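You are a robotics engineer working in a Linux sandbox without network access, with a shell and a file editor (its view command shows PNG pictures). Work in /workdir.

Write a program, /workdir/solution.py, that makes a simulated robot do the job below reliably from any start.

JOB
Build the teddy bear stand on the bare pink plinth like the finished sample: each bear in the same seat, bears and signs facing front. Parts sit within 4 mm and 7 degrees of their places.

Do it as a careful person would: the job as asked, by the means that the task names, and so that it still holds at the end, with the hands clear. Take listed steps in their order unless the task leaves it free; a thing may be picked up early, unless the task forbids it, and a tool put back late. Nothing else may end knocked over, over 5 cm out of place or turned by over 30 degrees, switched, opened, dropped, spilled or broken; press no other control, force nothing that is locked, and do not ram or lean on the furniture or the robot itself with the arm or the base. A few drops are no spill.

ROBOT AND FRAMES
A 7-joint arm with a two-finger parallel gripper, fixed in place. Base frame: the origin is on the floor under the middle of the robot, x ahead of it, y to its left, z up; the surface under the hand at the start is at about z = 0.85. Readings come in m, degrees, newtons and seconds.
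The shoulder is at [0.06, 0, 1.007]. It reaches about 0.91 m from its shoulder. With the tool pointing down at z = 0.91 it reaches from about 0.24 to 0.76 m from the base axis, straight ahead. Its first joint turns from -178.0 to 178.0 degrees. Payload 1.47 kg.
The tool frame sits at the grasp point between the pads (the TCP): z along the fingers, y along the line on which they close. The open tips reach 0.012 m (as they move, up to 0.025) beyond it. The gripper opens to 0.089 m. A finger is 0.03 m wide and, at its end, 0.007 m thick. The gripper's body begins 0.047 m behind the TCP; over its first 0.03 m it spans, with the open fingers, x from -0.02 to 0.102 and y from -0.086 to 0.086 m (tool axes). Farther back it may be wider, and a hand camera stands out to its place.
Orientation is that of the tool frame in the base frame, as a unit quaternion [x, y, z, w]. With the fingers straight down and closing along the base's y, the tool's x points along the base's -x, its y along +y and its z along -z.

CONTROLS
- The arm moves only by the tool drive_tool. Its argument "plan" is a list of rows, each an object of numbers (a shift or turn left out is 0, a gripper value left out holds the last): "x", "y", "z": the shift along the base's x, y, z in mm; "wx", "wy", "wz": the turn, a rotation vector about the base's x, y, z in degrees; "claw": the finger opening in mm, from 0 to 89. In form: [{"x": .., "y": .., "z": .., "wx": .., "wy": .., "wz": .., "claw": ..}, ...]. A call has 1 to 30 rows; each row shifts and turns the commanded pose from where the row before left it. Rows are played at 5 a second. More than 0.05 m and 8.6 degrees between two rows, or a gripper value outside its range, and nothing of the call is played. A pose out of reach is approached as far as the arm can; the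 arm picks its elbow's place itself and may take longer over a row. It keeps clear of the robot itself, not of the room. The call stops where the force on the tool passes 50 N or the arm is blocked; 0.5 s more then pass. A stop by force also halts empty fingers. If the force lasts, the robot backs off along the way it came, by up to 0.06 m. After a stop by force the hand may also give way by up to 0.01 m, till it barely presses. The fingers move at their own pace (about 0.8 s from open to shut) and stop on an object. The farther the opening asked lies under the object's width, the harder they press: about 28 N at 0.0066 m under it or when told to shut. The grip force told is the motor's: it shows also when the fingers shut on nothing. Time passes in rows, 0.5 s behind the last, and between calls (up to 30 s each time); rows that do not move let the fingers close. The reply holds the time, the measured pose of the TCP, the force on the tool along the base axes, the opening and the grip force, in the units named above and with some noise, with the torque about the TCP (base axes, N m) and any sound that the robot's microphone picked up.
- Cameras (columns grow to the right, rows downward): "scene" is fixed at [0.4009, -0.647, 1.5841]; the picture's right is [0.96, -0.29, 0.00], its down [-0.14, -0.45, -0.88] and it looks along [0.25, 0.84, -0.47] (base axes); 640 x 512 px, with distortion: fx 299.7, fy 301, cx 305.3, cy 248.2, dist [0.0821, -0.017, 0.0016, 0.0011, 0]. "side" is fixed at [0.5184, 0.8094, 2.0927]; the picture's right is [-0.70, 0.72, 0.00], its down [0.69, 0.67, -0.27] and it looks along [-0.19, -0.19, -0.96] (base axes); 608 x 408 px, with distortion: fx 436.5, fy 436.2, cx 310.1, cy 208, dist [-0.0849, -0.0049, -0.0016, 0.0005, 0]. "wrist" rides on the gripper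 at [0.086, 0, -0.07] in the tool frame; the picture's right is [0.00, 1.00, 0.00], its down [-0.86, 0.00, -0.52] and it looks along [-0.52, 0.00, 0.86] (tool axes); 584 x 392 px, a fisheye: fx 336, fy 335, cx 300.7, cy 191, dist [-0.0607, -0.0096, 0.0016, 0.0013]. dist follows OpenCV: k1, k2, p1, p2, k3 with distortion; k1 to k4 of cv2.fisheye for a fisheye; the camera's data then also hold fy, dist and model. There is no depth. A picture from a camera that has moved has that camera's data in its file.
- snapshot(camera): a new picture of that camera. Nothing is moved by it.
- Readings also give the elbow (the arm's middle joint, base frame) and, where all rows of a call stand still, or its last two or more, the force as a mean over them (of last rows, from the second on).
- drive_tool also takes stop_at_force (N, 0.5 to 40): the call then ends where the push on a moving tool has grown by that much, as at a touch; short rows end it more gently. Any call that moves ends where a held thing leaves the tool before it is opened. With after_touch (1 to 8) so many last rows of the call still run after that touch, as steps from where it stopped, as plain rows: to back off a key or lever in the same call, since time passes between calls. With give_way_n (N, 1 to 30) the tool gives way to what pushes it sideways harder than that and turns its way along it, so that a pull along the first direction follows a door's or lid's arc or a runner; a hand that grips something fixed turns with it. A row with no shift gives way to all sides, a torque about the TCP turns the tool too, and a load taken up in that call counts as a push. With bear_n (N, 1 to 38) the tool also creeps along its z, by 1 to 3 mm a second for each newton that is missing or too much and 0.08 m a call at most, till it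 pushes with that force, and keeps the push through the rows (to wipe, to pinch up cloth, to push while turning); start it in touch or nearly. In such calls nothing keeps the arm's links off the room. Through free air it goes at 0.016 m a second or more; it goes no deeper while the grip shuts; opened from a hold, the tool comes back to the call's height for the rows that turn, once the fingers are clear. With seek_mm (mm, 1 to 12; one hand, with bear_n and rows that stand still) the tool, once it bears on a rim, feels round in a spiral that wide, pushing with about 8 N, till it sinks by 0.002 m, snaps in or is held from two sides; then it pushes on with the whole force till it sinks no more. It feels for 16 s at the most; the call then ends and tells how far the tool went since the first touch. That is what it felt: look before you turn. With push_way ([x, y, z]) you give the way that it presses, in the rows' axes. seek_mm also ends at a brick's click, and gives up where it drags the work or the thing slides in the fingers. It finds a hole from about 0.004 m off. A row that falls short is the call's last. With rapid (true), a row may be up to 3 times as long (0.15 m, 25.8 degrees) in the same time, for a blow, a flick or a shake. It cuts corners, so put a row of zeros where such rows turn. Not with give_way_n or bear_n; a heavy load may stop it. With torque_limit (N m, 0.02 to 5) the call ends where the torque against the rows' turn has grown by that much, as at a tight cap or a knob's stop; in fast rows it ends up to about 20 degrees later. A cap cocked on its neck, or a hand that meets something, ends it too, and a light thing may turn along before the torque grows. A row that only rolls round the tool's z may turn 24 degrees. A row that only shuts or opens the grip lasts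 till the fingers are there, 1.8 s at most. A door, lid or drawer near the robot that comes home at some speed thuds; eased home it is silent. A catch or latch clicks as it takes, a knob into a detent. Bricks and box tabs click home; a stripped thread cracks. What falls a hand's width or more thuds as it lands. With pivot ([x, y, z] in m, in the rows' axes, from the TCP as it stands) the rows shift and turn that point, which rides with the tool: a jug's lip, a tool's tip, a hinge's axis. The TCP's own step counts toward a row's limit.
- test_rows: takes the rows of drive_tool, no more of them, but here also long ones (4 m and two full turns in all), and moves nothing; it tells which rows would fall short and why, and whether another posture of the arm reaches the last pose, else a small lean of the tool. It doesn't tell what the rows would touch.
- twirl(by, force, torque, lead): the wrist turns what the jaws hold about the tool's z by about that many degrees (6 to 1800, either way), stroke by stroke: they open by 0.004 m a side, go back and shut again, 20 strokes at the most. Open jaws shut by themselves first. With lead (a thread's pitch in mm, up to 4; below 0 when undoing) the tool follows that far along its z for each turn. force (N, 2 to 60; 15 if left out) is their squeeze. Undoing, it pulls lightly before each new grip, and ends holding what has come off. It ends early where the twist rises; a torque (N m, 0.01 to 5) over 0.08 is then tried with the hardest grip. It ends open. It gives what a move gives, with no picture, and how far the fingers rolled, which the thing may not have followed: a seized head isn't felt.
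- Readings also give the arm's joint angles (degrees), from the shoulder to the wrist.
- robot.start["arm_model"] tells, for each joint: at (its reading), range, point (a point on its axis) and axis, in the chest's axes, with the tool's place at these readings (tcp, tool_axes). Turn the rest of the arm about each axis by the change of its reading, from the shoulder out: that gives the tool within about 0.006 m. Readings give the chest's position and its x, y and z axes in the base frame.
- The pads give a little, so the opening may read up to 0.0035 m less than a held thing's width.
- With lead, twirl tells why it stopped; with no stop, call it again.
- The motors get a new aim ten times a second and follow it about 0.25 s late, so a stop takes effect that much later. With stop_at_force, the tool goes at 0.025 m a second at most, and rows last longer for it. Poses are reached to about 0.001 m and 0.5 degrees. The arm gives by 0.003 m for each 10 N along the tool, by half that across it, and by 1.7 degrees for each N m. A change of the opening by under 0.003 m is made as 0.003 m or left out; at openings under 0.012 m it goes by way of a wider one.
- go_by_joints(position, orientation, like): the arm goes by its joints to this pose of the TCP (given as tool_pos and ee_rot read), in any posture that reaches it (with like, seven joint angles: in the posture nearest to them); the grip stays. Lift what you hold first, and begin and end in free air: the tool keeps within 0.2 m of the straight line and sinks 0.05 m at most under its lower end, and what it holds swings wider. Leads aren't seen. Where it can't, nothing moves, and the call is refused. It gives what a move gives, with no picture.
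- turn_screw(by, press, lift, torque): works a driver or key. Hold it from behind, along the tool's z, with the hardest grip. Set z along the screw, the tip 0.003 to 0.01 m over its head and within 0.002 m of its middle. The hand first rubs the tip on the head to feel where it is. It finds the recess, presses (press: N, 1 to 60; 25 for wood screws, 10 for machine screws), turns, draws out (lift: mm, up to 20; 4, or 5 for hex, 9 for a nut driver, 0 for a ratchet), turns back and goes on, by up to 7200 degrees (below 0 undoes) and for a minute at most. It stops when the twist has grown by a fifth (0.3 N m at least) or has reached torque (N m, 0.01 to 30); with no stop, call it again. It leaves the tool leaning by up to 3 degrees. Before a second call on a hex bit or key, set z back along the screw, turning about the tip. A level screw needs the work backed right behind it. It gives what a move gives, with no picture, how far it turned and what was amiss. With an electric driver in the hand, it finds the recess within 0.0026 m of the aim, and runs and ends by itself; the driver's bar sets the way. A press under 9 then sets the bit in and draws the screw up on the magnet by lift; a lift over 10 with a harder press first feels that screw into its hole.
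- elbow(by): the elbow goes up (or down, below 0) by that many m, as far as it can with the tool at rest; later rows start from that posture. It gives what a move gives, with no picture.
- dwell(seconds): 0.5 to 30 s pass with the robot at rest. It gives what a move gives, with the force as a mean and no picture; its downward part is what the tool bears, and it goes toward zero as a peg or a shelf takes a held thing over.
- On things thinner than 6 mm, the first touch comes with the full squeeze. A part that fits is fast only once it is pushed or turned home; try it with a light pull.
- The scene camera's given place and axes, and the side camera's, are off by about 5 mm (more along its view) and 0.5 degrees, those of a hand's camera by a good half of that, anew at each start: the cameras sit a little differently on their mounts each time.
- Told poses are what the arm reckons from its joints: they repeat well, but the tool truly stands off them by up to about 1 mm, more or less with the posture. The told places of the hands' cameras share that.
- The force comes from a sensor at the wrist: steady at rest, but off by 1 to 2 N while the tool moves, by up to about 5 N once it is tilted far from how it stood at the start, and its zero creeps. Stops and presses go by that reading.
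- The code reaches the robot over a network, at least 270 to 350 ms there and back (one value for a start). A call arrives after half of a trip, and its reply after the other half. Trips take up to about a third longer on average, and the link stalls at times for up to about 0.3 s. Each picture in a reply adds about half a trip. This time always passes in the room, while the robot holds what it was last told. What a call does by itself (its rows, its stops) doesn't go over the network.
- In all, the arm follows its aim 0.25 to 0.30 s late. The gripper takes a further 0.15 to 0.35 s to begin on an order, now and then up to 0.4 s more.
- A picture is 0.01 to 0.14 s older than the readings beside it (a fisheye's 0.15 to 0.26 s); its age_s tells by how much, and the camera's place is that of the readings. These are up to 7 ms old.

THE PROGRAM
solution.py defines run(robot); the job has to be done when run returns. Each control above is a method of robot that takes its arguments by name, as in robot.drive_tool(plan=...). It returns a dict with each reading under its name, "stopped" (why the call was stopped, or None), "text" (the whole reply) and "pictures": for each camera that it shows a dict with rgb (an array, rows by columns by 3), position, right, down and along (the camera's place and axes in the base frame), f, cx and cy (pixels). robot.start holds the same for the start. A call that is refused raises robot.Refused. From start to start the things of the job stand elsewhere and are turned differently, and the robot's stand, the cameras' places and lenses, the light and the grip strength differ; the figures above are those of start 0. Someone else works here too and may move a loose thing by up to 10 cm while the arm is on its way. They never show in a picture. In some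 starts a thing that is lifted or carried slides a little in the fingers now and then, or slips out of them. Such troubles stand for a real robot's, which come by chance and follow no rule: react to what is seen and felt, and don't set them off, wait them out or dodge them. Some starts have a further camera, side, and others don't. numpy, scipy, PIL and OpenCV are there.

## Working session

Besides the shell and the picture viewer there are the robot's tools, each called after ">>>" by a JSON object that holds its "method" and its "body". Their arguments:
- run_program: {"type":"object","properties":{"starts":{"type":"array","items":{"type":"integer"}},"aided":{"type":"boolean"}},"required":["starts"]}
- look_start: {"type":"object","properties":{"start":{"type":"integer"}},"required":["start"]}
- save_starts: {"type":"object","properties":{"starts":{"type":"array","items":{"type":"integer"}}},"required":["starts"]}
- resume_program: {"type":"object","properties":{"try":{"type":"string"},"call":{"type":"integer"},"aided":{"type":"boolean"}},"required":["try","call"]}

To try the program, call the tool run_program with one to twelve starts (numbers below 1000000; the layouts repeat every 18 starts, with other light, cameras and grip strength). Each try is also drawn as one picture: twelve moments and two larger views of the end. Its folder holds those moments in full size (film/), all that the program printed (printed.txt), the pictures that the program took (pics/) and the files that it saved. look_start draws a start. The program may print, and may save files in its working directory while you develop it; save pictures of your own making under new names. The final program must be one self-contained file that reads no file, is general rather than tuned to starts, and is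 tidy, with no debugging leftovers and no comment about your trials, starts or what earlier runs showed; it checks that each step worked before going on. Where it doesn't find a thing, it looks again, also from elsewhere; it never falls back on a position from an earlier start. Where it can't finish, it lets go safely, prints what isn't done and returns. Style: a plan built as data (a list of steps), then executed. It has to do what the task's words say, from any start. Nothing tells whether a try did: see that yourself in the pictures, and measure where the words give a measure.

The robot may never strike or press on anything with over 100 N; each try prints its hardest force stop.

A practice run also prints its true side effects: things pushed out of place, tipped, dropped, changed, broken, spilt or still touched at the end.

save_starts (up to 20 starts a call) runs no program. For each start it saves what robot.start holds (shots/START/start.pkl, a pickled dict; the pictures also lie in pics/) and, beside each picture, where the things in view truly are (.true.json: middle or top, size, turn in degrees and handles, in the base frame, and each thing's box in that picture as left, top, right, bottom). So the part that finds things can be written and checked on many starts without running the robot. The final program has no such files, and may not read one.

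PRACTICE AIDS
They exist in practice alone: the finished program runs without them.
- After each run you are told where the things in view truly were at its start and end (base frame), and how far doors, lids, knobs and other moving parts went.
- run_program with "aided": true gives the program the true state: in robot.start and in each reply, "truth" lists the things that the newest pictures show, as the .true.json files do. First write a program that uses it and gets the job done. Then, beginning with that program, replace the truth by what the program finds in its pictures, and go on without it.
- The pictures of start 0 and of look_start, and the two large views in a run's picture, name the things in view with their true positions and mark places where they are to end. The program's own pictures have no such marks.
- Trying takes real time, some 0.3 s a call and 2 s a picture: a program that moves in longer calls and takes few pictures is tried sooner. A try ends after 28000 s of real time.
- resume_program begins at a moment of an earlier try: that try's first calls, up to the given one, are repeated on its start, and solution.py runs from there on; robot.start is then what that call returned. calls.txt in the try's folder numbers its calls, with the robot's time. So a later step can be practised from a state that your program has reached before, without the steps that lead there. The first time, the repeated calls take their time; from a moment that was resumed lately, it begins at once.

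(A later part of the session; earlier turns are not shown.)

```bash
cd /workdir && cat src/c_vision.py
```

```text
# ---------------------------------------------------------------- seeing

# Colour relative to the table's, and the least and most of it that light and shade leave.
PALETTE = {
    'table': ((1, 1, 1), 0.55, 1.3), 'white': ((0.94, 0.96, 1.07), 0.6, 1.5),
    'plinth': ((1.03, 0.5, 0.7), 0.5, 1.25), 'rose': ((1.21, 1.03, 1.22), 0.7, 1.2),
    'red': ((0.75, 0.26, 0.32), 0.5, 1.5), 'pink': ((0.9, 0.66, 0.82), 0.55, 1.35),
    'yellow': ((0.81, 0.72, 0.4), 0.55, 1.4), 'purple': ((0.55, 0.45, 0.78), 0.5, 1.5),
    'brown': ((0.55, 0.41, 0.33), 0.5, 1.4), 'lemon': ((1.1, 1.01, 0.18), 0.5, 1.3), 'stick': ((0.95, 0.92, 0.98), 0.5, 1.4),
    'berry': ((0.78, 0.39, 0.52), 0.5, 1.4),
    'wood': ((0.81, 0.69, 0.53), 0.65, 1.3), 'hole': ((0.42, 0.41, 0.41), 0.4, 1.6),
    'socket': ((0.36, 0.17, 0.23), 0.3, 1.6), 'dark': ((0.3, 0.26, 0.22), 0, 1.3),
    'floor': ((0.29, 0.31, 0.36), 0.2, 1.9),
}
EVEN = 0.3  # a fit to a paint that speaks neither for nor against it
RESTING = np.array([10 * MM, 10 * MM, 0.3 * MM, 0.1 * DEG, 0.1 * DEG, 20 * DEG])  # how far a pose may be off
FREE = np.array([10 * MM] * 3 + [10 * DEG] * 3)


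def tool_pose(reading):
    return frame(Rotation.from_quat(reading['ee_rot']).as_matrix(), reading['tool_pos'])


class Camera:
    """What all wrist pictures share: the lens, the colour cast and how the camera sits on its mount."""

    def __init__(self, picture):
        self.focal = np.array([picture['f'], picture['fy']])
        self.middle = np.array([picture['cx'], picture['cy']])
        self.bend = np.r_[picture['dist'][3::-1], 1]
        self.mount = np.eye(4)
        self.seats, self.tints = [], []
        self.level = 170.0

    @staticmethod
    def told(picture):
        axes = np.array([picture['right'], picture['down'], picture['along']]).T
        return frame(Rotation.from_matrix(axes).as_matrix(), picture['position'])

    @property
    def seat(self):
        """The camera's told pose in the tool frame."""
        return twist(np.median(self.seats, axis=0))

    def project(self, points):
        off = np.hypot(points[..., 0], points[..., 1]) + 1e-12
        angle = np.minimum(np.arctan2(off, points[..., 2]), 1.6)
        return points[..., :2] * (angle * np.polyval(self.bend, angle ** 2) / off)[..., None] * self.focal + self.middle

    def white(self, rgb):
        """The table's colour in this picture. The first pictures that show much of it settle its tint."""
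        pixels = rgb[::3, ::3].reshape(-1, 3) + 1.0
        light = pixels.mean(1)
        tint = pixels / light[:, None]
        pale = (tint.min(1) > 0.55 * tint.max(1)) & (light > max(60, np.median(light))) & (pixels.max(1) < 252)
        if not self.tints or (len(self.tints) < 9 and pale.mean() > 0.25):
            self.tints.append(np.median(tint[pale] if pale.any() else tint, axis=0))
        cast = np.median(self.tints, axis=0)
        table = (np.abs(tint - cast).max(1) < 0.03) & (light > 60)
        if table.mean() > 0.03:
            self.level = np.percentile(light[table], 60)
        return (cast * self.level).astype(np.float32)


class View:
    """One wrist picture."""

    def __init__(self, camera, picture, reading):
        self.camera, self.rgb, self.told = camera, picture['rgb'], camera.told(picture)
        seat = inv(tool_pose(reading)) @ self.told
        camera.seats.append(np.r_[seat[:3, 3], rotvec(seat[:3, :3])])
        self.tool = self.told @ inv(camera.seat)
        self.white = camera.white(self.rgb)
        self.shade = 0.45 if self.tool[2, 3] < TABLE + 0.25 else 1  # what a hand this low leaves of the light
        self.maps = {}
        hidden = np.zeros(self.rgb.shape[:2], np.uint8)
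        for corners in fingers(reading['opening']).at(self.tool).corners():
            cv2.fillConvexPoly(hidden, cv2.convexHull(self.project(corners).astype(np.int32)), 1)
        hidden[[0, -12]], hidden[-12:], hidden[:, [0, -1]] = 1, 1, 1
        self.open = cv2.dilate(hidden, np.ones((11, 11), np.uint8)) == 0

    @property
    def pose(self):
        return self.told @ self.camera.mount

    @property
    def eye(self):
        return self.pose[:3, 3]

    def project(self, points):
        return self.camera.project(apply(inv(self.pose), points))

    def pick(self, image, pixels):
        """The image's values at these pixels; its border stands for what lies outside."""
        rows, columns = image.shape[:2]
        return image[np.clip(pixels[..., 1] + 0.5, 0, rows - 1).astype(int),
                     np.clip(pixels[..., 0] + 0.5, 0, columns - 1).astype(int)]

    def shows(self, points):
        return self.pick(self.open, self.project(points))

    def like(self, paint):
        """For each pixel, from 0 to 1, how well it fits the paint."""
        if paint not in self.maps:
            colour, least, most = PALETTE[paint]
            colour = np.float32(colour)
            seen = cv2.GaussianBlur(self.rgb.astype(np.float32), (0, 0), 0.7)
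            sound = (seen < 250).astype(np.float32)
            seen /= self.white
            burnt = cv2.split((1 - sound) * seen / colour)
            amount = (sound * seen) @ colour / (sound @ colour ** 2 + 1e-6)
            amount = np.clip(np.max([amount, *burnt], axis=0), least * self.shade, most)
            miss = seen - np.minimum(amount[..., None] * colour, 255 / self.white)
            paler = np.float32(unit(1 - colour * colour.sum() / (colour @ colour)))
            gloss = (miss @ paler) ** 2
            far = ((miss * miss) @ np.ones(3, np.float32) - gloss) / 0.03 ** 2 + gloss / (0.025 + 0.22 * colour.std()) ** 2
            fit = 1 / (1 + (far / 2) ** 2)
            if paint == 'white':
                fit *= fit / (fit + self.like('table') / 2 + 1e-3)
            self.maps[paint] = np.where(self.open, fit, EVEN).astype(np.float16)
        return self.maps[paint]

    def contour(self, shape):
        """Visible outline points, their pixels and outward normals, pixels a metre outwards, and paints."""
        eye = self.eye
        pixel = np.linalg.norm(shape.centre[0] - eye) / self.camera.focal[0]
        points, tangents, pieces = shape.outline(eye, 2.2 * pixel)
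        out = np.cross(unit(tangents), unit(points - eye))
        spaced = np.diff(np.cumsum(np.linalg.norm(out, axis=1)).astype(int), prepend=0) > 0
        points, tangents, pieces, out = points[spaced], tangents[spaced], pieces[spaced], unit(out[spaced])
        out *= np.sign(((points - shape.centre[pieces]) * out).sum(1))[:, None]
        inner, _ = shape.cast(eye, points - 0.6 * pixel * out - eye)
        outer, depth = shape.cast(eye, points + 0.9 * pixel * out - eye)
        paints = np.r_[shape.paint, ['air']]
        pixels = self.project(points)
        keep = (inner == pieces) & (paints[outer] != paints[pieces]) & (depth > 0.98) & self.pick(self.open, pixels)
        points, pixels, out = points[keep], pixels[keep], out[keep]
        normals = unit(self.project(points + 1e-4 * unit(tangents[keep])) - pixels)[:, ::-1] * [1, -1]
        gain = ((self.project(points + 1e-4 * out) - pixels) * normals).sum(1) / 1e-4
        return points, pixels, normals * np.sign(gain)[:, None], out * np.abs(gain)[:, None], paints[pieces[keep]]

    def edges(self, pixels, normals, paints, reach):
        """How far along each normal the paint's edge lies, and how clear that edge is (0 to 1)."""
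        steps = np.arange(-reach - 2, reach + 2.1, 0.5)
        lines = (pixels[:, None] + steps[:, None] * normals[:, None]).astype(np.float32)
        side = np.float32(normals[:, None, ::-1] * [1, -1])
        image = self.rgb.astype(np.float32)
        tones = sum(cv2.remap(image, lines + k * side, None, cv2.INTER_LINEAR) for k in (-1, 0, 1)) / 3 / self.white
        slope = np.gradient(tones, axis=1) * 2
        sharp = np.linalg.norm(2 * slope - slope.mean(2, keepdims=True), axis=2)
        inside = np.zeros_like(sharp)
        for paint in set(paints):
            k = paints == paint
            inside[k] = self.pick(self.like(paint), lines[k] - 2 * normals[k, None])
        merit = np.sqrt(sharp) * (0.35 + inside) * np.exp(-0.5 * (steps / reach) ** 2) * self.pick(self.open, lines)
        merit[:, 1:-1] *= (sharp[:, 1:-1] >= sharp[:, :-2]) & (sharp[:, 1:-1] >= sharp[:, 2:])
        best, row = merit[:, 4:-4].argmax(1) + 4, np.arange(len(pixels))
        window = best[:, None] + np.arange(-4, 5)
        rise = np.gradient(tones ** 2.2, axis=1)
        weight = (rise[row[:, None], window] * rise[row, best][:, None]).sum(2)
        weight = np.maximum(weight - 0.25 * weight.max(1, keepdims=True), 0) + 1e-12
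        clear = np.clip(sharp[row, best] / 0.03 - 0.5, 0, 1) * (merit[row, best] > 0)
        return (weight * steps[window]).sum(1) / weight.sum(1), clear * np.clip(0.3 + 2 * inside[row, best], 0, 1)


def fit(shape, pose, views, slack=RESTING, about=None, hiding=None, reaches=(5, 4, 3, 2, 2), mount=False):
    """Moves the pose till the shape's outline lies on the pictures' edges, and with mount the camera too.

    slack tells how far the pose may be off, along and round the axes of the frame about (else the base's).
    Gives the pose and the share of the outline that lies on an edge.
    """
    about = frame(origin=pose[:3, 3]) if about is None else about
    camera, local, share = views[0].camera, inv(about) @ pose, 0
    slack = np.r_[slack, [4 * MM] * 3 + [0.5 * DEG] * 3 if mount else [1e-9] * 6]
    moved = np.zeros(12)
    for reach in reaches:
        placed = shape.at(about @ local)
        rows, misses, clears, weights, bounds = [], [], [], [], []
        for view in views:
            points, pixels, normals, gain, paints = view.contour(placed + hiding if hiding else placed)
            if len(points) < 5:
                continue
            miss, clear = view.edges(pixels, normals, paints, reach)
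            rows.append(np.hstack([sign * part @ axes[:3, :3] for sign, axes in ((1, about), (-1, view.pose))
                                   for part in (gain, np.cross(points - axes[:3, 3], gain))]))
            misses.append(miss)
            clears.append(clear)
            weights.append(clear * min(1, 40 / len(miss)))
            bounds.append(np.hypot(0.5, 0.4 * MM * np.linalg.norm(gain, axis=1)))
        if not rows:
            return pose, 0
        rows, misses, clears, weights, bounds = map(np.concatenate, (rows, misses, clears, weights, bounds))
        step = np.zeros(12)
        for _ in range(6):
            weight = weights / bounds ** 2 / (1 + ((misses - rows @ step) / np.maximum(bounds, reach / 2 - 0.5)) ** 2)
            step = np.linalg.solve(rows.T * weight @ rows + np.diag(slack ** -2),
                                   rows.T * weight @ misses - moved / slack ** 2)
        moved += step
        about = about @ twist(step[:6])
        camera.mount = camera.mount @ twist(step[6:])
        share = np.mean(clears * (np.abs(misses - rows @ step) < 1.3 * bounds))
    return trued(about @ local), share


def resemblance(shape, view, shifts, hiding=None):
    """How well the picture's colours fit the shape, from -1 to 1, at each of these shifts of it."""
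    corners = shape.corners().reshape(-1, 3)
    middle, size = (corners.min(0) + corners.max(0)) / 2, np.linalg.norm(np.ptp(corners, axis=0))
    across = np.linalg.svd((middle - view.eye)[None])[2][1:]
    line = np.linspace(-0.55, 0.55, 40) * size
    points = middle + lattice(line, line) @ across
    pieces, depth = shape.cast(view.eye, points - view.eye)
    solid = pieces >= 0
    main = solid & np.isin(shape.paint[pieces], (shape.paint[0], ''))
    ring = ndimage.binary_dilation(main.reshape(40, 40), iterations=2).ravel() & ~solid
    if hiding:
        solid &= depth < hiding.cast(view.eye, points - view.eye)[1] + 1e-3
    paints = np.where(solid, shape.paint[pieces], '')
    areas = [(paint, paints == paint, np.sqrt((paints == paint).sum())) for paint in set(paints) - {''}]
    total = sum(weight for _, _, weight in areas) + 1e-9
    pixels, moves = view.project(points), view.project(middle + shifts) - view.project(middle)
    score = np.zeros(len(shifts))
    for paint, area, weight in areas + [(shape.paint[0], ring, -0.6 * total)] * bool(ring.any()):
        fits = view.pick(view.like(paint), pixels[area] + moves[:, None])
        score += (fits.mean(1, dtype=np.float32) - EVEN) * weight / total
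    return score / 0.88


def match(shape, poses, views, shifts=np.zeros((1, 3)), hiding=None):
    """The best of these poses at the best of these shifts, and its resemblance."""
    scores = np.array([np.mean([resemblance(shape.at(pose), view, shifts, hiding) for view in views], 0) for pose in poses])
    i, j = np.unravel_index(scores.argmax(), scores.shape)
    return shifted(poses[i], shifts[j]), scores[i, j]


def slides(radius, count=6):
    line = np.linspace(-radius, radius, 2 * count + 1)
    return lattice(line, line, [0])


def turns(pose, angles):
    return [frame(euler(z=angle) @ pose[:3, :3], pose[:3, 3]) for angle in angles]


def chart(paint, points, views):
    """For each point, how well the pictures that show it agree on this paint there."""
    votes, voters = np.zeros(len(points)), np.zeros(len(points))
    for view in views:
        near = np.flatnonzero(np.abs(points - view.eye).max(1) < 0.7)
        pixels = view.project(points[near])
        seen = view.pick(view.open, pixels)
        votes[near] += view.pick(view.like(paint), pixels) * seen
        voters[near] += seen
    return votes / (voters + 0.5)


def blobs(paint, height, size, views):
    """Places over the table with a patch of this paint, about this size, at this height; the clearest first."""
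    cell = max(4 * MM, size / 4)
    line = (np.arange(4 * int(0.55 / cell)) + 0.5) * cell - 1.1
    ground = lattice(line[1::4], line[1::4], [TABLE])
    coarse = (chart('table', ground, views) + chart('plinth', ground, views) / 2).reshape(len(line) // 4, -1)
    top = np.kron(ndimage.gaussian_filter(coarse, (0.03 + size) / cell / 4), np.ones((4, 4)))
    points, patch = lattice(line, line, [height]), np.zeros_like(top)
    patch[top > 0.02] = chart(paint, points[top.ravel() > 0.02], views)
    score = ndimage.gaussian_filter(patch, size / cell) - ndimage.gaussian_filter(patch, 2.5 * size / cell)
    peaks = np.flatnonzero((score == ndimage.maximum_filter(score, int(3 * size / cell))) & (score > 0.02) & (top > 0.1))
    return points[peaks[np.argsort(-score.ravel()[peaks])]]
```

```bash
cd /workdir && cat src/d_scene.py
```

```text
# ---------------------------------------------------------------- what stands where

@dataclass(eq=False)
class Thing:
    name: str
    kind: Kind
    pose: np.ndarray = None  # None while it is lost or in the hand
    last: np.ndarray = None  # its pose when it was lost
    met: bool = True  # whether it has ever been found; if not, it is part of the clutter

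    @property
    def middle(self):
        return apply(self.last if self.pose is None else self.pose, self.kind.middle)

    def lose(self, last):
        self.pose, self.last = None, last


@dataclass(eq=False)
class Sighting:
    pose: np.ndarray
    colour: float  # the resemblance
    outline: float  # the share of the outline that lies on edges

    @property
    def merit(self):
        return self.outline + self.colour / 2

    @property
    def likely(self):
        return (self.colour > 0.15 and self.outline > 0.38 and self.merit > 0.55) or (self.colour > 0 and self.outline > 0.7)

    @property
    def good(self):
        return self.likely and self.merit > 0.66

    @property
    def certain(self):
        return self.colour > 0.2 and self.merit > 0.8


def best_of(sightings):
    return max(sightings, key=lambda seen: seen.merit, default=Sighting(None, 0, 0))


def best_views(point, views, count=3):
    """The views that show this point best: near, central and not behind the fingers."""
    around = point + lattice(*[[-0.025, 0, 0.025]] * 3)

    def cost(view):
        aside = np.linalg.norm(view.project(point) - view.camera.middle) / 400
        return np.linalg.norm(point - view.eye) * (1 + aside ** 2) + 1 - view.shows(around).mean()
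    return sorted((view for view in views if view.shows(point)), key=cost)[:count]


def judge(kind, pose, views, slack=RESTING, hiding=None, about=None):
    """Fits a thing to the pictures from this pose on."""
    pose, outline = fit(kind.shape, pose, views, slack, about, hiding)
    return Sighting(pose, match(kind.shape, [pose], views, hiding=hiding)[1], outline)


def sight(kind, poses, views, radius, hiding=None):
    """Looks for a thing within the radius of one of these poses."""
    pose, colour = match(kind.shape, poses, views, slides(radius, 5))
    if colour < 0.1:
        return Sighting(pose, colour, 0)
    pose, _ = match(kind.shape, turns(pose, (0, -5, 5)), views, slides(radius / 5, 3))
    return judge(kind, pose, views, hiding=hiding)


def sight_fallen(kind, point, floor, views, hiding=None):
    """Looks for a thing that lies in any way on this floor, or leans there, with its patch near the point."""
    shifts, guesses = slides(max(1.5 * kind.patch[1], 0.8 * kind.shape.half[0].max()), 5), []
    for rest in kind.rests:
        poses = [shifted(pose, np.r_[(point - apply(pose, kind.patch[0] * UP))[:2], floor])
                 for pose in turns(rest, range(0, 360, 15))]
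        guesses += [match(kind.shape, half, views, shifts) for half in (poses[:12], poses[12:])]
    guesses.sort(key=lambda guess: -guess[1])
    sightings = []
    for pose, colour in guesses[:6]:
        if colour < max(0.1, guesses[0][1] - 0.2):
            break
        for angle in (14, 10, 7, 4):
            poses = [pivoted(pose, apply(pose, kind.middle), angle * DEG * axis)
                     for axis in (0 * UP, *np.eye(3), *-np.eye(3))]
            pose, _ = match(kind.shape, poses, views, lattice(*[[-0.5, 0, 0.5]] * 3) * angle * MM)
        pose = judge(kind, pose, views, FREE, hiding).pose
        sightings.append(judge(kind, pose, views, FREE, hiding))
    return best_of(sightings)


def lettered_side(pose, views):
    """A sign's pose with its front on the side that bears the lettering."""
    points = apply(pose, lattice(np.linspace(-14, 14, 15), [0], np.linspace(128, 148, 11)) * MM)
    vote = 0
    for view in views:
        facing = -unit(view.eye - points.mean(0)) @ pose[:3, 1]
        if view.shows(points).all():
            tones = view.pick(view.rgb, view.project(points))[:, 1] / view.white[1]
            vote += facing ** 3 * (min(tones.std(), 0.12) - 0.06)
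    return pose if vote >= 0 else pose @ spot(yaw=180)


def read_sample(pose, views, kinds, places):
    """Which of these kinds the sample has at each of these places, and the least lead over another reading."""
    scores = np.zeros((len(places), len(kinds)))
    for i, place in enumerate(places):
        for j, kind in enumerate(kinds.values()):
            seeing = best_views(apply(pose @ place, kind.patch[0] * UP), views)
            scores[i, j] = match(kind.shape, [pose @ place], seeing, slides(3 * MM, 1))[1] if seeing else 0
    rows, chosen = linear_sum_assignment(-scores)
    kept = scores[rows, chosen]
    swapped = scores[:, chosen] + scores[:, chosen].T - kept - kept[:, None]
    return [list(kinds)[j] for j in chosen], -swapped[np.triu_indices(len(places), 1)].max()


class Scene:
    """The things of the job, and the room that everything else on the table takes up."""

    def __init__(self):
        self.plinth, self.sample, self.holder = Thing('plinth', PLINTH), Thing('sample', SAMPLE), Thing('holder', HOLDER)
        kinds = {**{name: kind for name, (kind, _) in FRAME.items()}, **SIGNS, **BEARS}
        self.parts = {name: Thing(name, kind) for name, kind in kinds.items()}
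        self.things = [self.plinth, self.sample, self.holder, *self.parts.values()]
        self.clutter = np.zeros((0, 3))  # points on whatever else stands on the table
        self.bare = np.zeros((0, 3))  # points of the table where something can be set down

    def others(self, thing=None):
        return [other for other in self.things if other is not thing and other.pose is not None]

    def hiding(self, thing, pose):
        """The known things near this pose, as something that can only hide the thing."""
        near = [other.kind.shape.at(other.pose) for other in self.others(thing)
                if np.linalg.norm(other.middle - pose[:3, 3]) < 0.22]
        return joined(near).blank() if near else None

    def taken(self, thing, pose):
        """Whether the thing, at this pose, would lie within another."""
        bulk, bulks = thing.kind.bulk.at(pose), [other.kind.bulk.at(other.pose) for other in self.others(thing)]
        return any(min(other.distance(bulk.centre).min(), bulk.distance(other.centre).min()) < -3 * MM for other in bulks)

    def seeing(self, thing, point, views):
        """The best views of the thing at this point, but for those in which clutter would hide it."""
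        def clear(way, offsets=self.clutter - point):
            along = np.clip(offsets @ way / (way @ way), 0, 1)
            return np.linalg.norm(offsets - along[:, None] * way, axis=1).min(initial=1) > 8 * MM
        return best_views(point, [view for view in views if not thing.met or clear(view.eye - point)])

    def floor(self, point):
        """The height of the level top under this point."""
        tops = [other.kind.bulk.at(other.pose) for other in self.others()
                if not other.kind.holds and other is not self.sample]
        return max([TABLE] + [2 - top.cast(np.r_[point[:2], 2], -UP[None])[1][0] for top in tops])

    def exposed(self, thing, view):
        """The share of the thing that neither the fingers nor known things hide in this view."""
        points, hiding = apply(thing.pose, thing.kind.skin[::5]), self.hiding(thing, thing.pose)
        return np.mean(view.shows(points) & (hiding is None or hiding.cast(view.eye, points - view.eye)[1] > 0.99))

    def on_plinth(self, point):
        x, y, _ = apply(inv(self.plinth.pose), point)
        return (np.abs([x, y]) < PLINTH.bulk.half[0, :2]).all()

    def move_plinth(self, pose):
        change = pose @ inv(self.plinth.pose)
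        for thing in [other for other in self.others() if self.on_plinth(other.middle)]:
            thing.pose = trued(change @ thing.pose)

    def examine(self, thing, point, views, fallen):
        """The best sighting of the thing with its patch near this point, where no known thing is."""
        kind, (height, size) = thing.kind, thing.kind.patch
        pose, seeing = frame(origin=(*point[:2], max(TABLE, point[2] - height))), self.seeing(thing, point, views)
        if not seeing:
            return best_of([])
        hiding = self.hiding(thing, pose)
        radius = max(1.4 * size, 0.8 * kind.shape.half[0, 0])
        sightings = [sight(kind, turns(pose, range(0, 360 // kind.sides, 15)), seeing, radius, hiding)]
        if fallen and point[2] < self.floor(point) + 0.08:
            sightings.append(sight_fallen(kind, point, self.floor(point), seeing, hiding))
        seen = best_of(seen for seen in sightings if seen.outline and not self.taken(thing, seen.pose))
        if seen.outline:
            count = min(len(seeing), len(self.seeing(thing, apply(seen.pose, height * UP), views)))
            seen.outline = min(seen.outline, 0.4 * count)
        if kind.lettered and seen.outline:
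            seen.pose = lettered_side(seen.pose, views)
        print('   ', thing.name, point.round(3), round(seen.colour, 2), round(seen.outline, 2), seen.outline and round(np.arccos(seen.pose[2, 2] * .999999) / DEG))  #D
        return seen

    def patches(self, thing, height, views):
        """The patches of the thing's paint at this height that are within reach and on no known thing."""
        points = blobs(thing.kind.shape.paint[0], height, thing.kind.patch[1], views)
        radius = np.hypot(points[:, 0], points[:, 1])
        points = points[(radius > 0.3) & (radius < 0.9)]
        for other in self.others(thing):
            points = points[other.kind.bulk.at(other.pose).distance(points) > 0]
        return list(points)

    def leads(self, thing, views, fallen=False):
        """Sightings of the thing, standing on the table or else fallen anywhere; the best first."""
        kind, sightings = thing.kind, []
        points = self.patches(thing, TABLE + kind.foot + kind.patch[0], views)[:4 if fallen else 15]
        if fallen:
            lying = 1.5 * min(apply(rest, kind.middle)[2] for rest in kind.rests)
            for floor in {TABLE} | {round(self.floor(other.middle), 3) for other in self.others()}:
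                standing = {kind.patch[0], kind.patch[0] - kind.sunk} if floor > TABLE else set()
                points += [point for height in standing | {lying} for point in self.patches(thing, floor + height, views)[:10]
                           if abs(self.floor(point) - floor) < 0.01]
            points.sort(key=lambda point: np.linalg.norm(point - thing.middle))
        for point in points:
            if any(seen.good and kind.bulk.at(seen.pose).distance(point[None])[0] < 0.01 for seen in sightings):
                continue
            sightings.append(self.examine(thing, point, views, fallen))
            if sightings[-1].certain:
                break
        return sorted((seen for seen in sightings if seen.merit > 0.35), key=lambda seen: -seen.merit)

    def carve(self, views):
        """Takes as clutter all room over the table through which no picture shows table, floor or a known thing."""
        cell = 0.01
        line, heights = np.arange(-1.1, 1.1, cell), TABLE + np.arange(0.015, 0.3, cell)
        points = lattice(line, line, heights)
        radius = np.hypot(points[:, 0], points[:, 1])
        left, seen = np.flatnonzero((radius > 0.3) & (radius < 1.05)), np.zeros(len(points), np.uint8)
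        for view in views:
            depth = self.free_depth(view)
            pixels = view.project(points[left])
            shown = view.pick(view.open, pixels)
            seen[left] += shown
            left = left[~shown | (np.linalg.norm(points[left] - view.eye, axis=1) > view.pick(depth, pixels))]
        solid = np.zeros(len(points), bool)
        solid[left] = seen[left] > 1
        solid = ndimage.binary_opening(solid.reshape(len(line), len(line), -1), np.ones((2, 2, 2)))
        solid &= ndimage.binary_dilation(solid[..., :4].any(2))[..., None]
        solid = ndimage.binary_propagation(solid & (heights == heights[0]), mask=solid)
        self.clutter = points[(solid & ~ndimage.binary_erosion(solid)).ravel()]

        ground = lattice(line, line, [TABLE])
        bare = chart('table', ground, views) > 0.3
        for part in self.others():
            if part.kind.grips:
                bare |= part.kind.bulk.at(part.pose).distance(ground) < 0.02
        bare = ndimage.binary_erosion(ndimage.binary_closing(bare.reshape(len(line), -1)), iterations=3)
        self.bare = ground[bare.ravel()]

    def free_depth(self, view):
        """For each pixel, how far from the camera there is surely nothing unknown."""
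        def areas(mask, gaps, least):
            mask = cv2.morphologyEx(mask.astype(np.uint8), cv2.MORPH_OPEN, np.ones((3, 3)))
            mask = cv2.morphologyEx(mask, cv2.MORPH_CLOSE, np.ones((gaps, gaps)))
            return cv2.morphologyEx(mask, cv2.MORPH_OPEN, np.ones((least, least)))
        bare = areas((view.like('table') > 0.6) | (view.rgb.min(2) > 248), 5, 7) | areas(view.like('floor') > 0.6, 9, 45)
        depth = cv2.dilate(bare, np.ones((3, 3))).astype(np.float32) * 9
        for thing in self.others():
            bulk = thing.kind.bulk.at(thing.pose)
            bulk.half = bulk.half + 4 * MM
            for i, centre in enumerate(bulk.centre):
                outline = cv2.convexHull(view.project(bulk.part(i).skin(0.03)).astype(np.int32))
                inside = cv2.fillConvexPoly(np.zeros_like(bare), outline, 1) > 0
                depth[inside] = np.maximum(depth[inside], np.linalg.norm(centre - view.eye) + np.linalg.norm(bulk.half[i]))
        return depth

    def obstacles(self, but=None):
        return np.vstack([self.clutter] + [apply(other.pose, other.kind.skin) for other in self.others(but)])
```

```bash
cd /workdir && cat src/e_motion.py src/y_debug.py
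```

```text
# ---------------------------------------------------------------- reach and room

class Trouble(Exception):
    """A move or a check did not go as it should."""


class Arm:
    """The arm's kinematics, with the elbow up."""
    MAST = np.array([-0.13, 0.17])  # the post on the robot's own stand

    def __init__(self, start):
        model, chest = start['arm_model'], frame(np.array(start['chest axes']).T, start['chest position'])
        self.zero, self.range = np.array(model['at']) * DEG, np.array(model['range']) * DEG
        self.points, self.axes = apply(chest, np.array(model['point'])), unit(model['axis'] @ chest[:3, :3].T)
        self.tool = chest @ frame(Rotation.from_matrix(np.array(model['tool_axes']).T).as_matrix(), model['tcp'])
        self.shoulder = self.points[0] * [1, 1, 0]

    def polar(self, pose):
        """The pose's bearing, radius and height, and how far its camera is turned from straight outwards."""
        x, y, z = pose[:3, 3] - self.shoulder
        bearing, side = np.arctan2(y, x), np.arctan2(pose[0, 1], -pose[1, 1])
        return np.array([bearing, np.hypot(x, y), z, (side - bearing + np.pi) % (2 * np.pi) - np.pi])

    def point(self, bearing, radius, height):
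        return self.shoulder + [radius * np.cos(bearing), radius * np.sin(bearing), height]

    def forward(self, joints):
        moved, points, axes = np.eye(4), [], []
        for point, axis, angle in zip(self.points, self.axes, joints - self.zero):
            points.append(apply(moved, point))
            axes.append(moved[:3, :3] @ axis)
            turn = rot(axis * angle)
            moved = moved @ frame(turn, point - turn @ point)
        tool = moved @ self.tool
        return tool, np.array(points), np.array(axes)

    def joints(self, pose):
        """Joint angles that reach the pose with room to spare, or None."""
        bearing, _, _, roll = self.polar(pose)
        joints = np.array([bearing, 0.3, 0, 1.5, 0, 1.3, -roll])
        for _ in range(25):
            tool, points, axes = self.forward(joints)
            miss = np.r_[pose[:3, 3] - tool[:3, 3], 0.3 * rotvec(pose[:3, :3] @ tool[:3, :3].T)]
            if np.linalg.norm(miss) < 0.5 * MM:
                spare = np.minimum(joints - self.range[:, 0], self.range[:, 1] - joints) / DEG
                from_mast = np.linalg.norm(np.linspace(points[3], points[5], 8)[:, :2] - self.MAST, axis=1).min()
                return joints if spare.min() > 18 and joints[3] < 143 * DEG and from_mast > 0.12 else None
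            jacobian = np.vstack([np.cross(axes, tool[:3, 3] - points).T, 0.3 * axes.T])
            jacobian[:, 2] = 0
            change = jacobian.T @ np.linalg.solve(jacobian @ jacobian.T + 1e-4 * np.eye(6), miss)
            joints += change * min(1, 0.5 / np.abs(change).max())
        return None

    def reaches(self, *poses):
        return all(self.joints(pose) is not None for pose in poses)

    def raised(self, pose, height, pull=0):
        """The pose at this height or its own, drawn in by the pull and as far as its reach needs; or None."""
        bearing, radius, own, _ = self.polar(pose)
        for inwards in np.arange(pull, 0.3, 0.015):
            high = frame(pose[:3, :3], self.point(bearing, radius - inwards, max(own, height)))
            if self.reaches(high):
                return high
        return None

    def sweep(self, start, end):
        """Poses on an arc round the shoulder that turn the hand within the range of its last joint."""
        a, b = self.polar(start), self.polar(end)
        turn = (b - a) @ [1, 0, 0, 1]
        distance, angle = gap(start, end)
        if angle < 20:
            turn = 0
        tilt = rotvec(start[:3, :3].T @ rot(-turn * UP) @ end[:3, :3])
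        count = int(max(distance / 0.025, (abs(turn) + np.linalg.norm(tilt)) / DEG / 7)) + 1
        return [frame(rot(turn * t * UP) @ start[:3, :3] @ rot(tilt * t), self.point(*(a + (b - a) * t)[:3]))
                for t in np.linspace(0, 1, count + 1)[1:]]


APPROACH = 0.06  # the straight way in to a part


def backed(pose, by):
    return shifted(pose, -by * pose[:3, 2])


def lowest(body, pose):
    return apply(pose, body.corners())[..., 2].min()


@dataclass(eq=False)
class Move:
    thing: Thing
    grip: Grip
    place: np.ndarray


class Room:
    """Finds grips and routes that keep the hand, and what it holds, clear of the scene."""
    LEVEL = -np.cos(66 * DEG)  # how far the fingers may lean, as the upward part of their direction

    def __init__(self, arm, scene, but=None):
        self.arm, self.points, self.bare = arm, scene.obstacles(but), scene.bare
        lost = len(scene.others(but)) < len(scene.things) - (but is not None)
        self.headroom = 0.15 if lost else 0.09  # over the table, for loose things that are not where they were seen

    def clearance(self, body, poses):
        """The least distance, up to 0.03 m, between the scene and this body or the wrist at these poses."""
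        corners = body.corners().reshape(-1, 3)
        least, low, high = 0.03, corners.min(0) - 0.03, corners.max(0) + 0.03
        for pose in poses:
            local = apply(inv(pose), self.points)
            local = local[((local > low) & (local < high)).all(1)]
            back = unit((self.arm.shoulder - pose[:3, 3]) * [1, 1, 0])
            wrist = pose[:3, 3] - 0.25 * pose[:3, 2] + 0.076 * unit(back - pose[:3, 2] * (back @ pose[:3, 2]))
            tall = self.points[self.points[:, 2] > wrist[2] - 0.09]
            along = np.clip((tall - wrist) @ back, 0, 0.15)
            least = min(least, body.distance(local).min(initial=1), lowest(PALM, pose) - TABLE - 4 * MM,
                        np.linalg.norm(tall - wrist - along[:, None] * back, axis=1).min(initial=1) - 0.055)
        return least

    def route(self, start, end, body):
        """Up, across and down, as low as leaves room to spare."""
        best, best_cost = None, np.inf
        tight = min(0.01, self.clearance(body, [start, end]) - MM)
        floor = TABLE + (self.headroom if np.linalg.norm((end - start)[:2, 3]) > 0.02 else 0)
        floor += max(pose[2, 3] - lowest(body, pose) for pose in (start, end))
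        level = max(floor, min(start[2, 3], end[2, 3]))
        for cost, rise, pull in sorted((rise + 1.5 * pull, rise, pull)
                                       for rise in np.arange(0, 0.3, 0.015) for pull in (0, 0.05, 0.1)):
            if cost >= best_cost:
                break
            first, last = (self.arm.raised(pose, level + rise, pull) for pose in (start, end))
            if first is None or last is None:
                continue
            up, across, down = self.arm.sweep(start, first), self.arm.sweep(first, last), self.arm.sweep(last, end)
            room, legs = self.clearance(body, [first] + across), self.clearance(body, up + down)
            cost += 15 * max(0, 0.018 - room) + 30 * max(0, tight - legs) + (min(room, legs) < min(tight, 2 * MM))
            if cost < best_cost and self.arm.reaches(*across[::2]):
                best, best_cost = up + across + down, cost
        print('    route', round(best_cost, 3), best and round(max(p[2, 3] for p in best), 3), round(tight, 4))  #D
        if best_cost >= 1:
            raise Trouble('there is no clear way')
        return best

    def spread(self, grip, poses):
        """The opening that leaves most room round the part and the fingers at these poses, and that room."""
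        options = []
        for side in (8 * MM, 4.5 * MM):
            opening = min(grip.width + 2 * side, 0.088)
            room = self.clearance(PALM + fingers(opening), poses)
            options.append((min(room, 1.5 * side), opening))
            if room > 1.5 * side:
                break
        return max(options)[::-1]

    def room_for(self, grip, poses):
        """The room round the fingers at these poses; none if the first is too low or one is out of reach."""
        usable = poses[0][2, 2] < self.LEVEL and lowest(fingers(grip.width), poses[0]) > TABLE + 0.5 * MM
        return self.spread(grip, poses)[1] if usable and self.arm.reaches(poses[0], poses[-1]) else 0

    def room_to_take(self, kind, grip, pose):
        take = pose @ grip.pose
        return self.room_for(grip, [take, backed(take, 0.025), shifted(take, kind.lift), backed(take, APPROACH)])

    def room_to_put(self, kind, grip, pose):
        return self.room_for(grip, [pose @ grip.pose, shifted(pose @ grip.pose, kind.lift)])

    def onward(self, kind, places, goals, least):
        """Those of the places from which one grip takes the part on to one of the goals, with this much room."""
        serving = [grip for pose in places[:1] for grip in kind.grips_at(pose)
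                   if any(self.room_to_put(kind, grip, goal) > least + MM for goal in goals)]
        return [pose for pose in places if any(self.room_to_take(kind, grip, pose) > least + MM for grip in serving)]

    def choose(self, thing, places, least, tried):
        """The best move to one of the places with this much room, or None. Tool poses like those tried come later."""
        options, kind = [], thing.kind
        for grip, place in itertools.product(kind.grips_at(thing.pose), places):
            take, put = thing.pose @ grip.pose, place @ grip.pose
            if max(take[2, 2], put[2, 2]) < self.LEVEL:
                rolls = np.array([self.arm.polar(take)[3], self.arm.polar(put)[3]]) / np.pi
                leans = (np.arcsin([take[2, 0], put[2, 0]]) / DEG - 8) / 45
                cost = grip.cost + 0.5 * (leans @ leans + rolls @ rolls) + 0.3 * np.ptp(rolls)
                cost += sum(1.5 * np.exp(-np.square(np.divide(gap(take, old), (0.03, 25))).sum()) for old in tried)
                options.append((cost + 2 * gap(thing.pose, place)[0], grip, place))
        best, best_cost = None, np.inf
        at_take = functools.cache(lambda grip: self.room_to_take(kind, grip, thing.pose))
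        for cost, grip, place in sorted(options, key=lambda option: option[0]):
            if cost >= best_cost:
                break
            if at_take(grip) > least:
                rooms = np.array([at_take(grip), self.room_to_put(kind, grip, place)])
                cost += (((0.012 - rooms) / 0.009) ** 2).sum() * 2
                if rooms.min() > least and cost < best_cost:
                    best, best_cost = Move(thing, grip, place), cost
                    best.room = rooms.min()  #D
                    note = rooms  #D
        if best:  #D
            print('    grip', thing.name, round(best_cost, 2), note.round(4), 'lean', [round(np.arcsin((p @ best.grip.pose)[2, 0]) / DEG) for p in (thing.pose, best.place)], 'w', round(best.grip.width, 4), 'roll', [round(self.arm.polar(p @ best.grip.pose)[3] / DEG) for p in (thing.pose, best.place)], best.place[:3, 3].round(3), upright(best.place))  #D
        return best

    def free_places(self, kind, lie):
        """Poses in which a part can be set down, lying as given, on the freest spots of the table."""
        bulk, near = kind.bulk.at(lie), cKDTree(self.points[:, :2])
        spots = self.bare[np.abs(np.linalg.norm((self.bare - self.arm.shoulder)[:, :2], axis=1) - 0.55) < 0.14]
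        table, places = cKDTree(self.bare[:, :2]), []
        inland = table.query_ball_point(spots[:, :2], 0.05, return_length=True) / 75
        free = np.minimum(near.query(spots[:, :2])[0], 0.1) * np.minimum(inland, 1)
        for _ in range(8):
            if not free.size or free.max() < 0.015:
                break
            middle = spots[free.argmax()]
            free[np.linalg.norm(spots - middle, axis=1) < 0.07] = 0
            for turn in turns(frame(origin=middle), range(0, 360, 30)):
                under = apply(turn, bulk.skin(0.01))[:, :2]
                if near.query(under)[0].min() > 0.015 and table.query(under)[0].max() < 0.05:
                    places.append(turn @ lie)
        return places




import pickle, sys, traceback, time as _time
class Logged:
    NAMES = {'plinth': 'bear stand plinth', 'sample': 'finished sample', 'holder': 'post holder', 'left post': 'short post', 'right post': 'short post'}
    def __init__(s, robot):
        s.robot, s.start, s.Refused, s.log, s.truth, s.n = robot, robot.start, robot.Refused, [('start', {}, s.pack(robot.start))], robot.start.get('truth'), 0
    def pack(s, r):
        r = dict(r); r['pictures'] = {k: {**p, 'rgb': cv2.imencode('.png', p['rgb'])[1]} for k, p in (r.get('pictures') or {}).items() if k == 'wrist'}
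        return r
    def __getattr__(s, name):
        def call(**kw):
            r = getattr(s.robot, name)(**kw); s.log.append((name, kw, s.pack(r)))
            if name == 'snapshot':
                s.truth = r.get('truth'); print('  [pic %d call %d]' % (s.n, len(s.log) - 1)); s.n += 1
            if r.get('stopped'): print('  [call %d stopped: %s]' % (len(s.log) - 1, r['stopped'][:45]))
            snd = [l for l in r['text'].split('\n') if 'sound' in l or 'heard' in l]
            if snd: print('  [call %d %s]' % (len(s.log) - 1, snd))
            return r
        return call
    def off(s, thing, pose):
        name = s.NAMES.get(thing.name, 'pocket bear' if 'bear' in thing.name else thing.name)
        c = thing.kind.bulk.at(pose).corners().reshape(-1, 3); c = apply(pose, np.array([0, 0, thing.kind.bulk.corners()[..., 2].max() / 2]))
        ts = [t for t in s.truth or [] if t['name'] == name]
        if not ts: return ''
        t = min(ts, key=lambda t: np.linalg.norm(c - t['centre'])); sym = 360 / thing.kind.sides
        return 'TRUE off %s yaw %.1f tilt %s' % (((c - t['centre']) / MM).round(1), (np.arctan2(pose[1, 0], pose[0, 0]) / DEG - t.get('yaw', 0) + sym / 2) % sym - sym / 2, t.get('tilt'))
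    def __enter__(s):
        s.out = sys.stdout; sys.stdout = open('debug.txt', 'w', buffering=1); s.t = _time.process_time()
    def __exit__(s, kind, err, tb):
        if err: traceback.print_exception(err, file=sys.stdout)
        sys.stdout = s.out; print(open('debug.txt').read().strip().split('\n')[-1][:200]); pickle.dump(s.log, open('log.pkl', 'wb'))
        print('cpu', round(_time.process_time() - s.t), 'pics', s.n, repr(err))
        return True

MODE = {}
def debug_run(robot):
    robot = Logged(robot); S = []
    class B(Builder):
        def next_move(b):
            S.append(dict(step=None, call=len(robot.log) - 1, poses={t.name: (t.pose, t.last) for t in b.scene.things}, clutter=b.scene.clutter, bare=b.scene.bare,
                          mount=b.camera.mount, tool=b.tool, plan=[(p.part, p.place, p.needs, p.after) for p in b.plan]))
            pickle.dump(S, open('states.pkl', 'wb'))
            if MODE.get('survey'):
                for t in b.scene.things: print(t.name, t.pose is not None)
                raise SystemExit
            return super().next_move()
        def go(b, pose, **k):
            name = b.held and b.held.thing.name
            if name in drops and np.linalg.norm((pose - b.tool)[:2, 3]) > 0.05:
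                drops.remove(name); path = b.room().route(b.tool, pose, b.body())
                first = next(i for i, p in enumerate(path) if np.linalg.norm((p - b.tool)[:2, 3]) > 0.02)
                n = first + int(rng.random() ** 2 * MODE.get('far', 1) * (len(path) - first)); print('INJECT drop', name, n, len(path))
                b.move(path[:n + 1]); b.claw(min(.089, b.reading['opening'] + .012)); raise Trouble('the held thing left the tool')
            return super().go(pose, **k)
    rng = np.random.default_rng(int(robot.start['pictures']['wrist']['rgb'].sum()) + MODE.get('salt', 0))
    drops = [str(rng.choice(group)) for group in MODE.get('drop', [])]
    with robot:
        B(robot).run()
```

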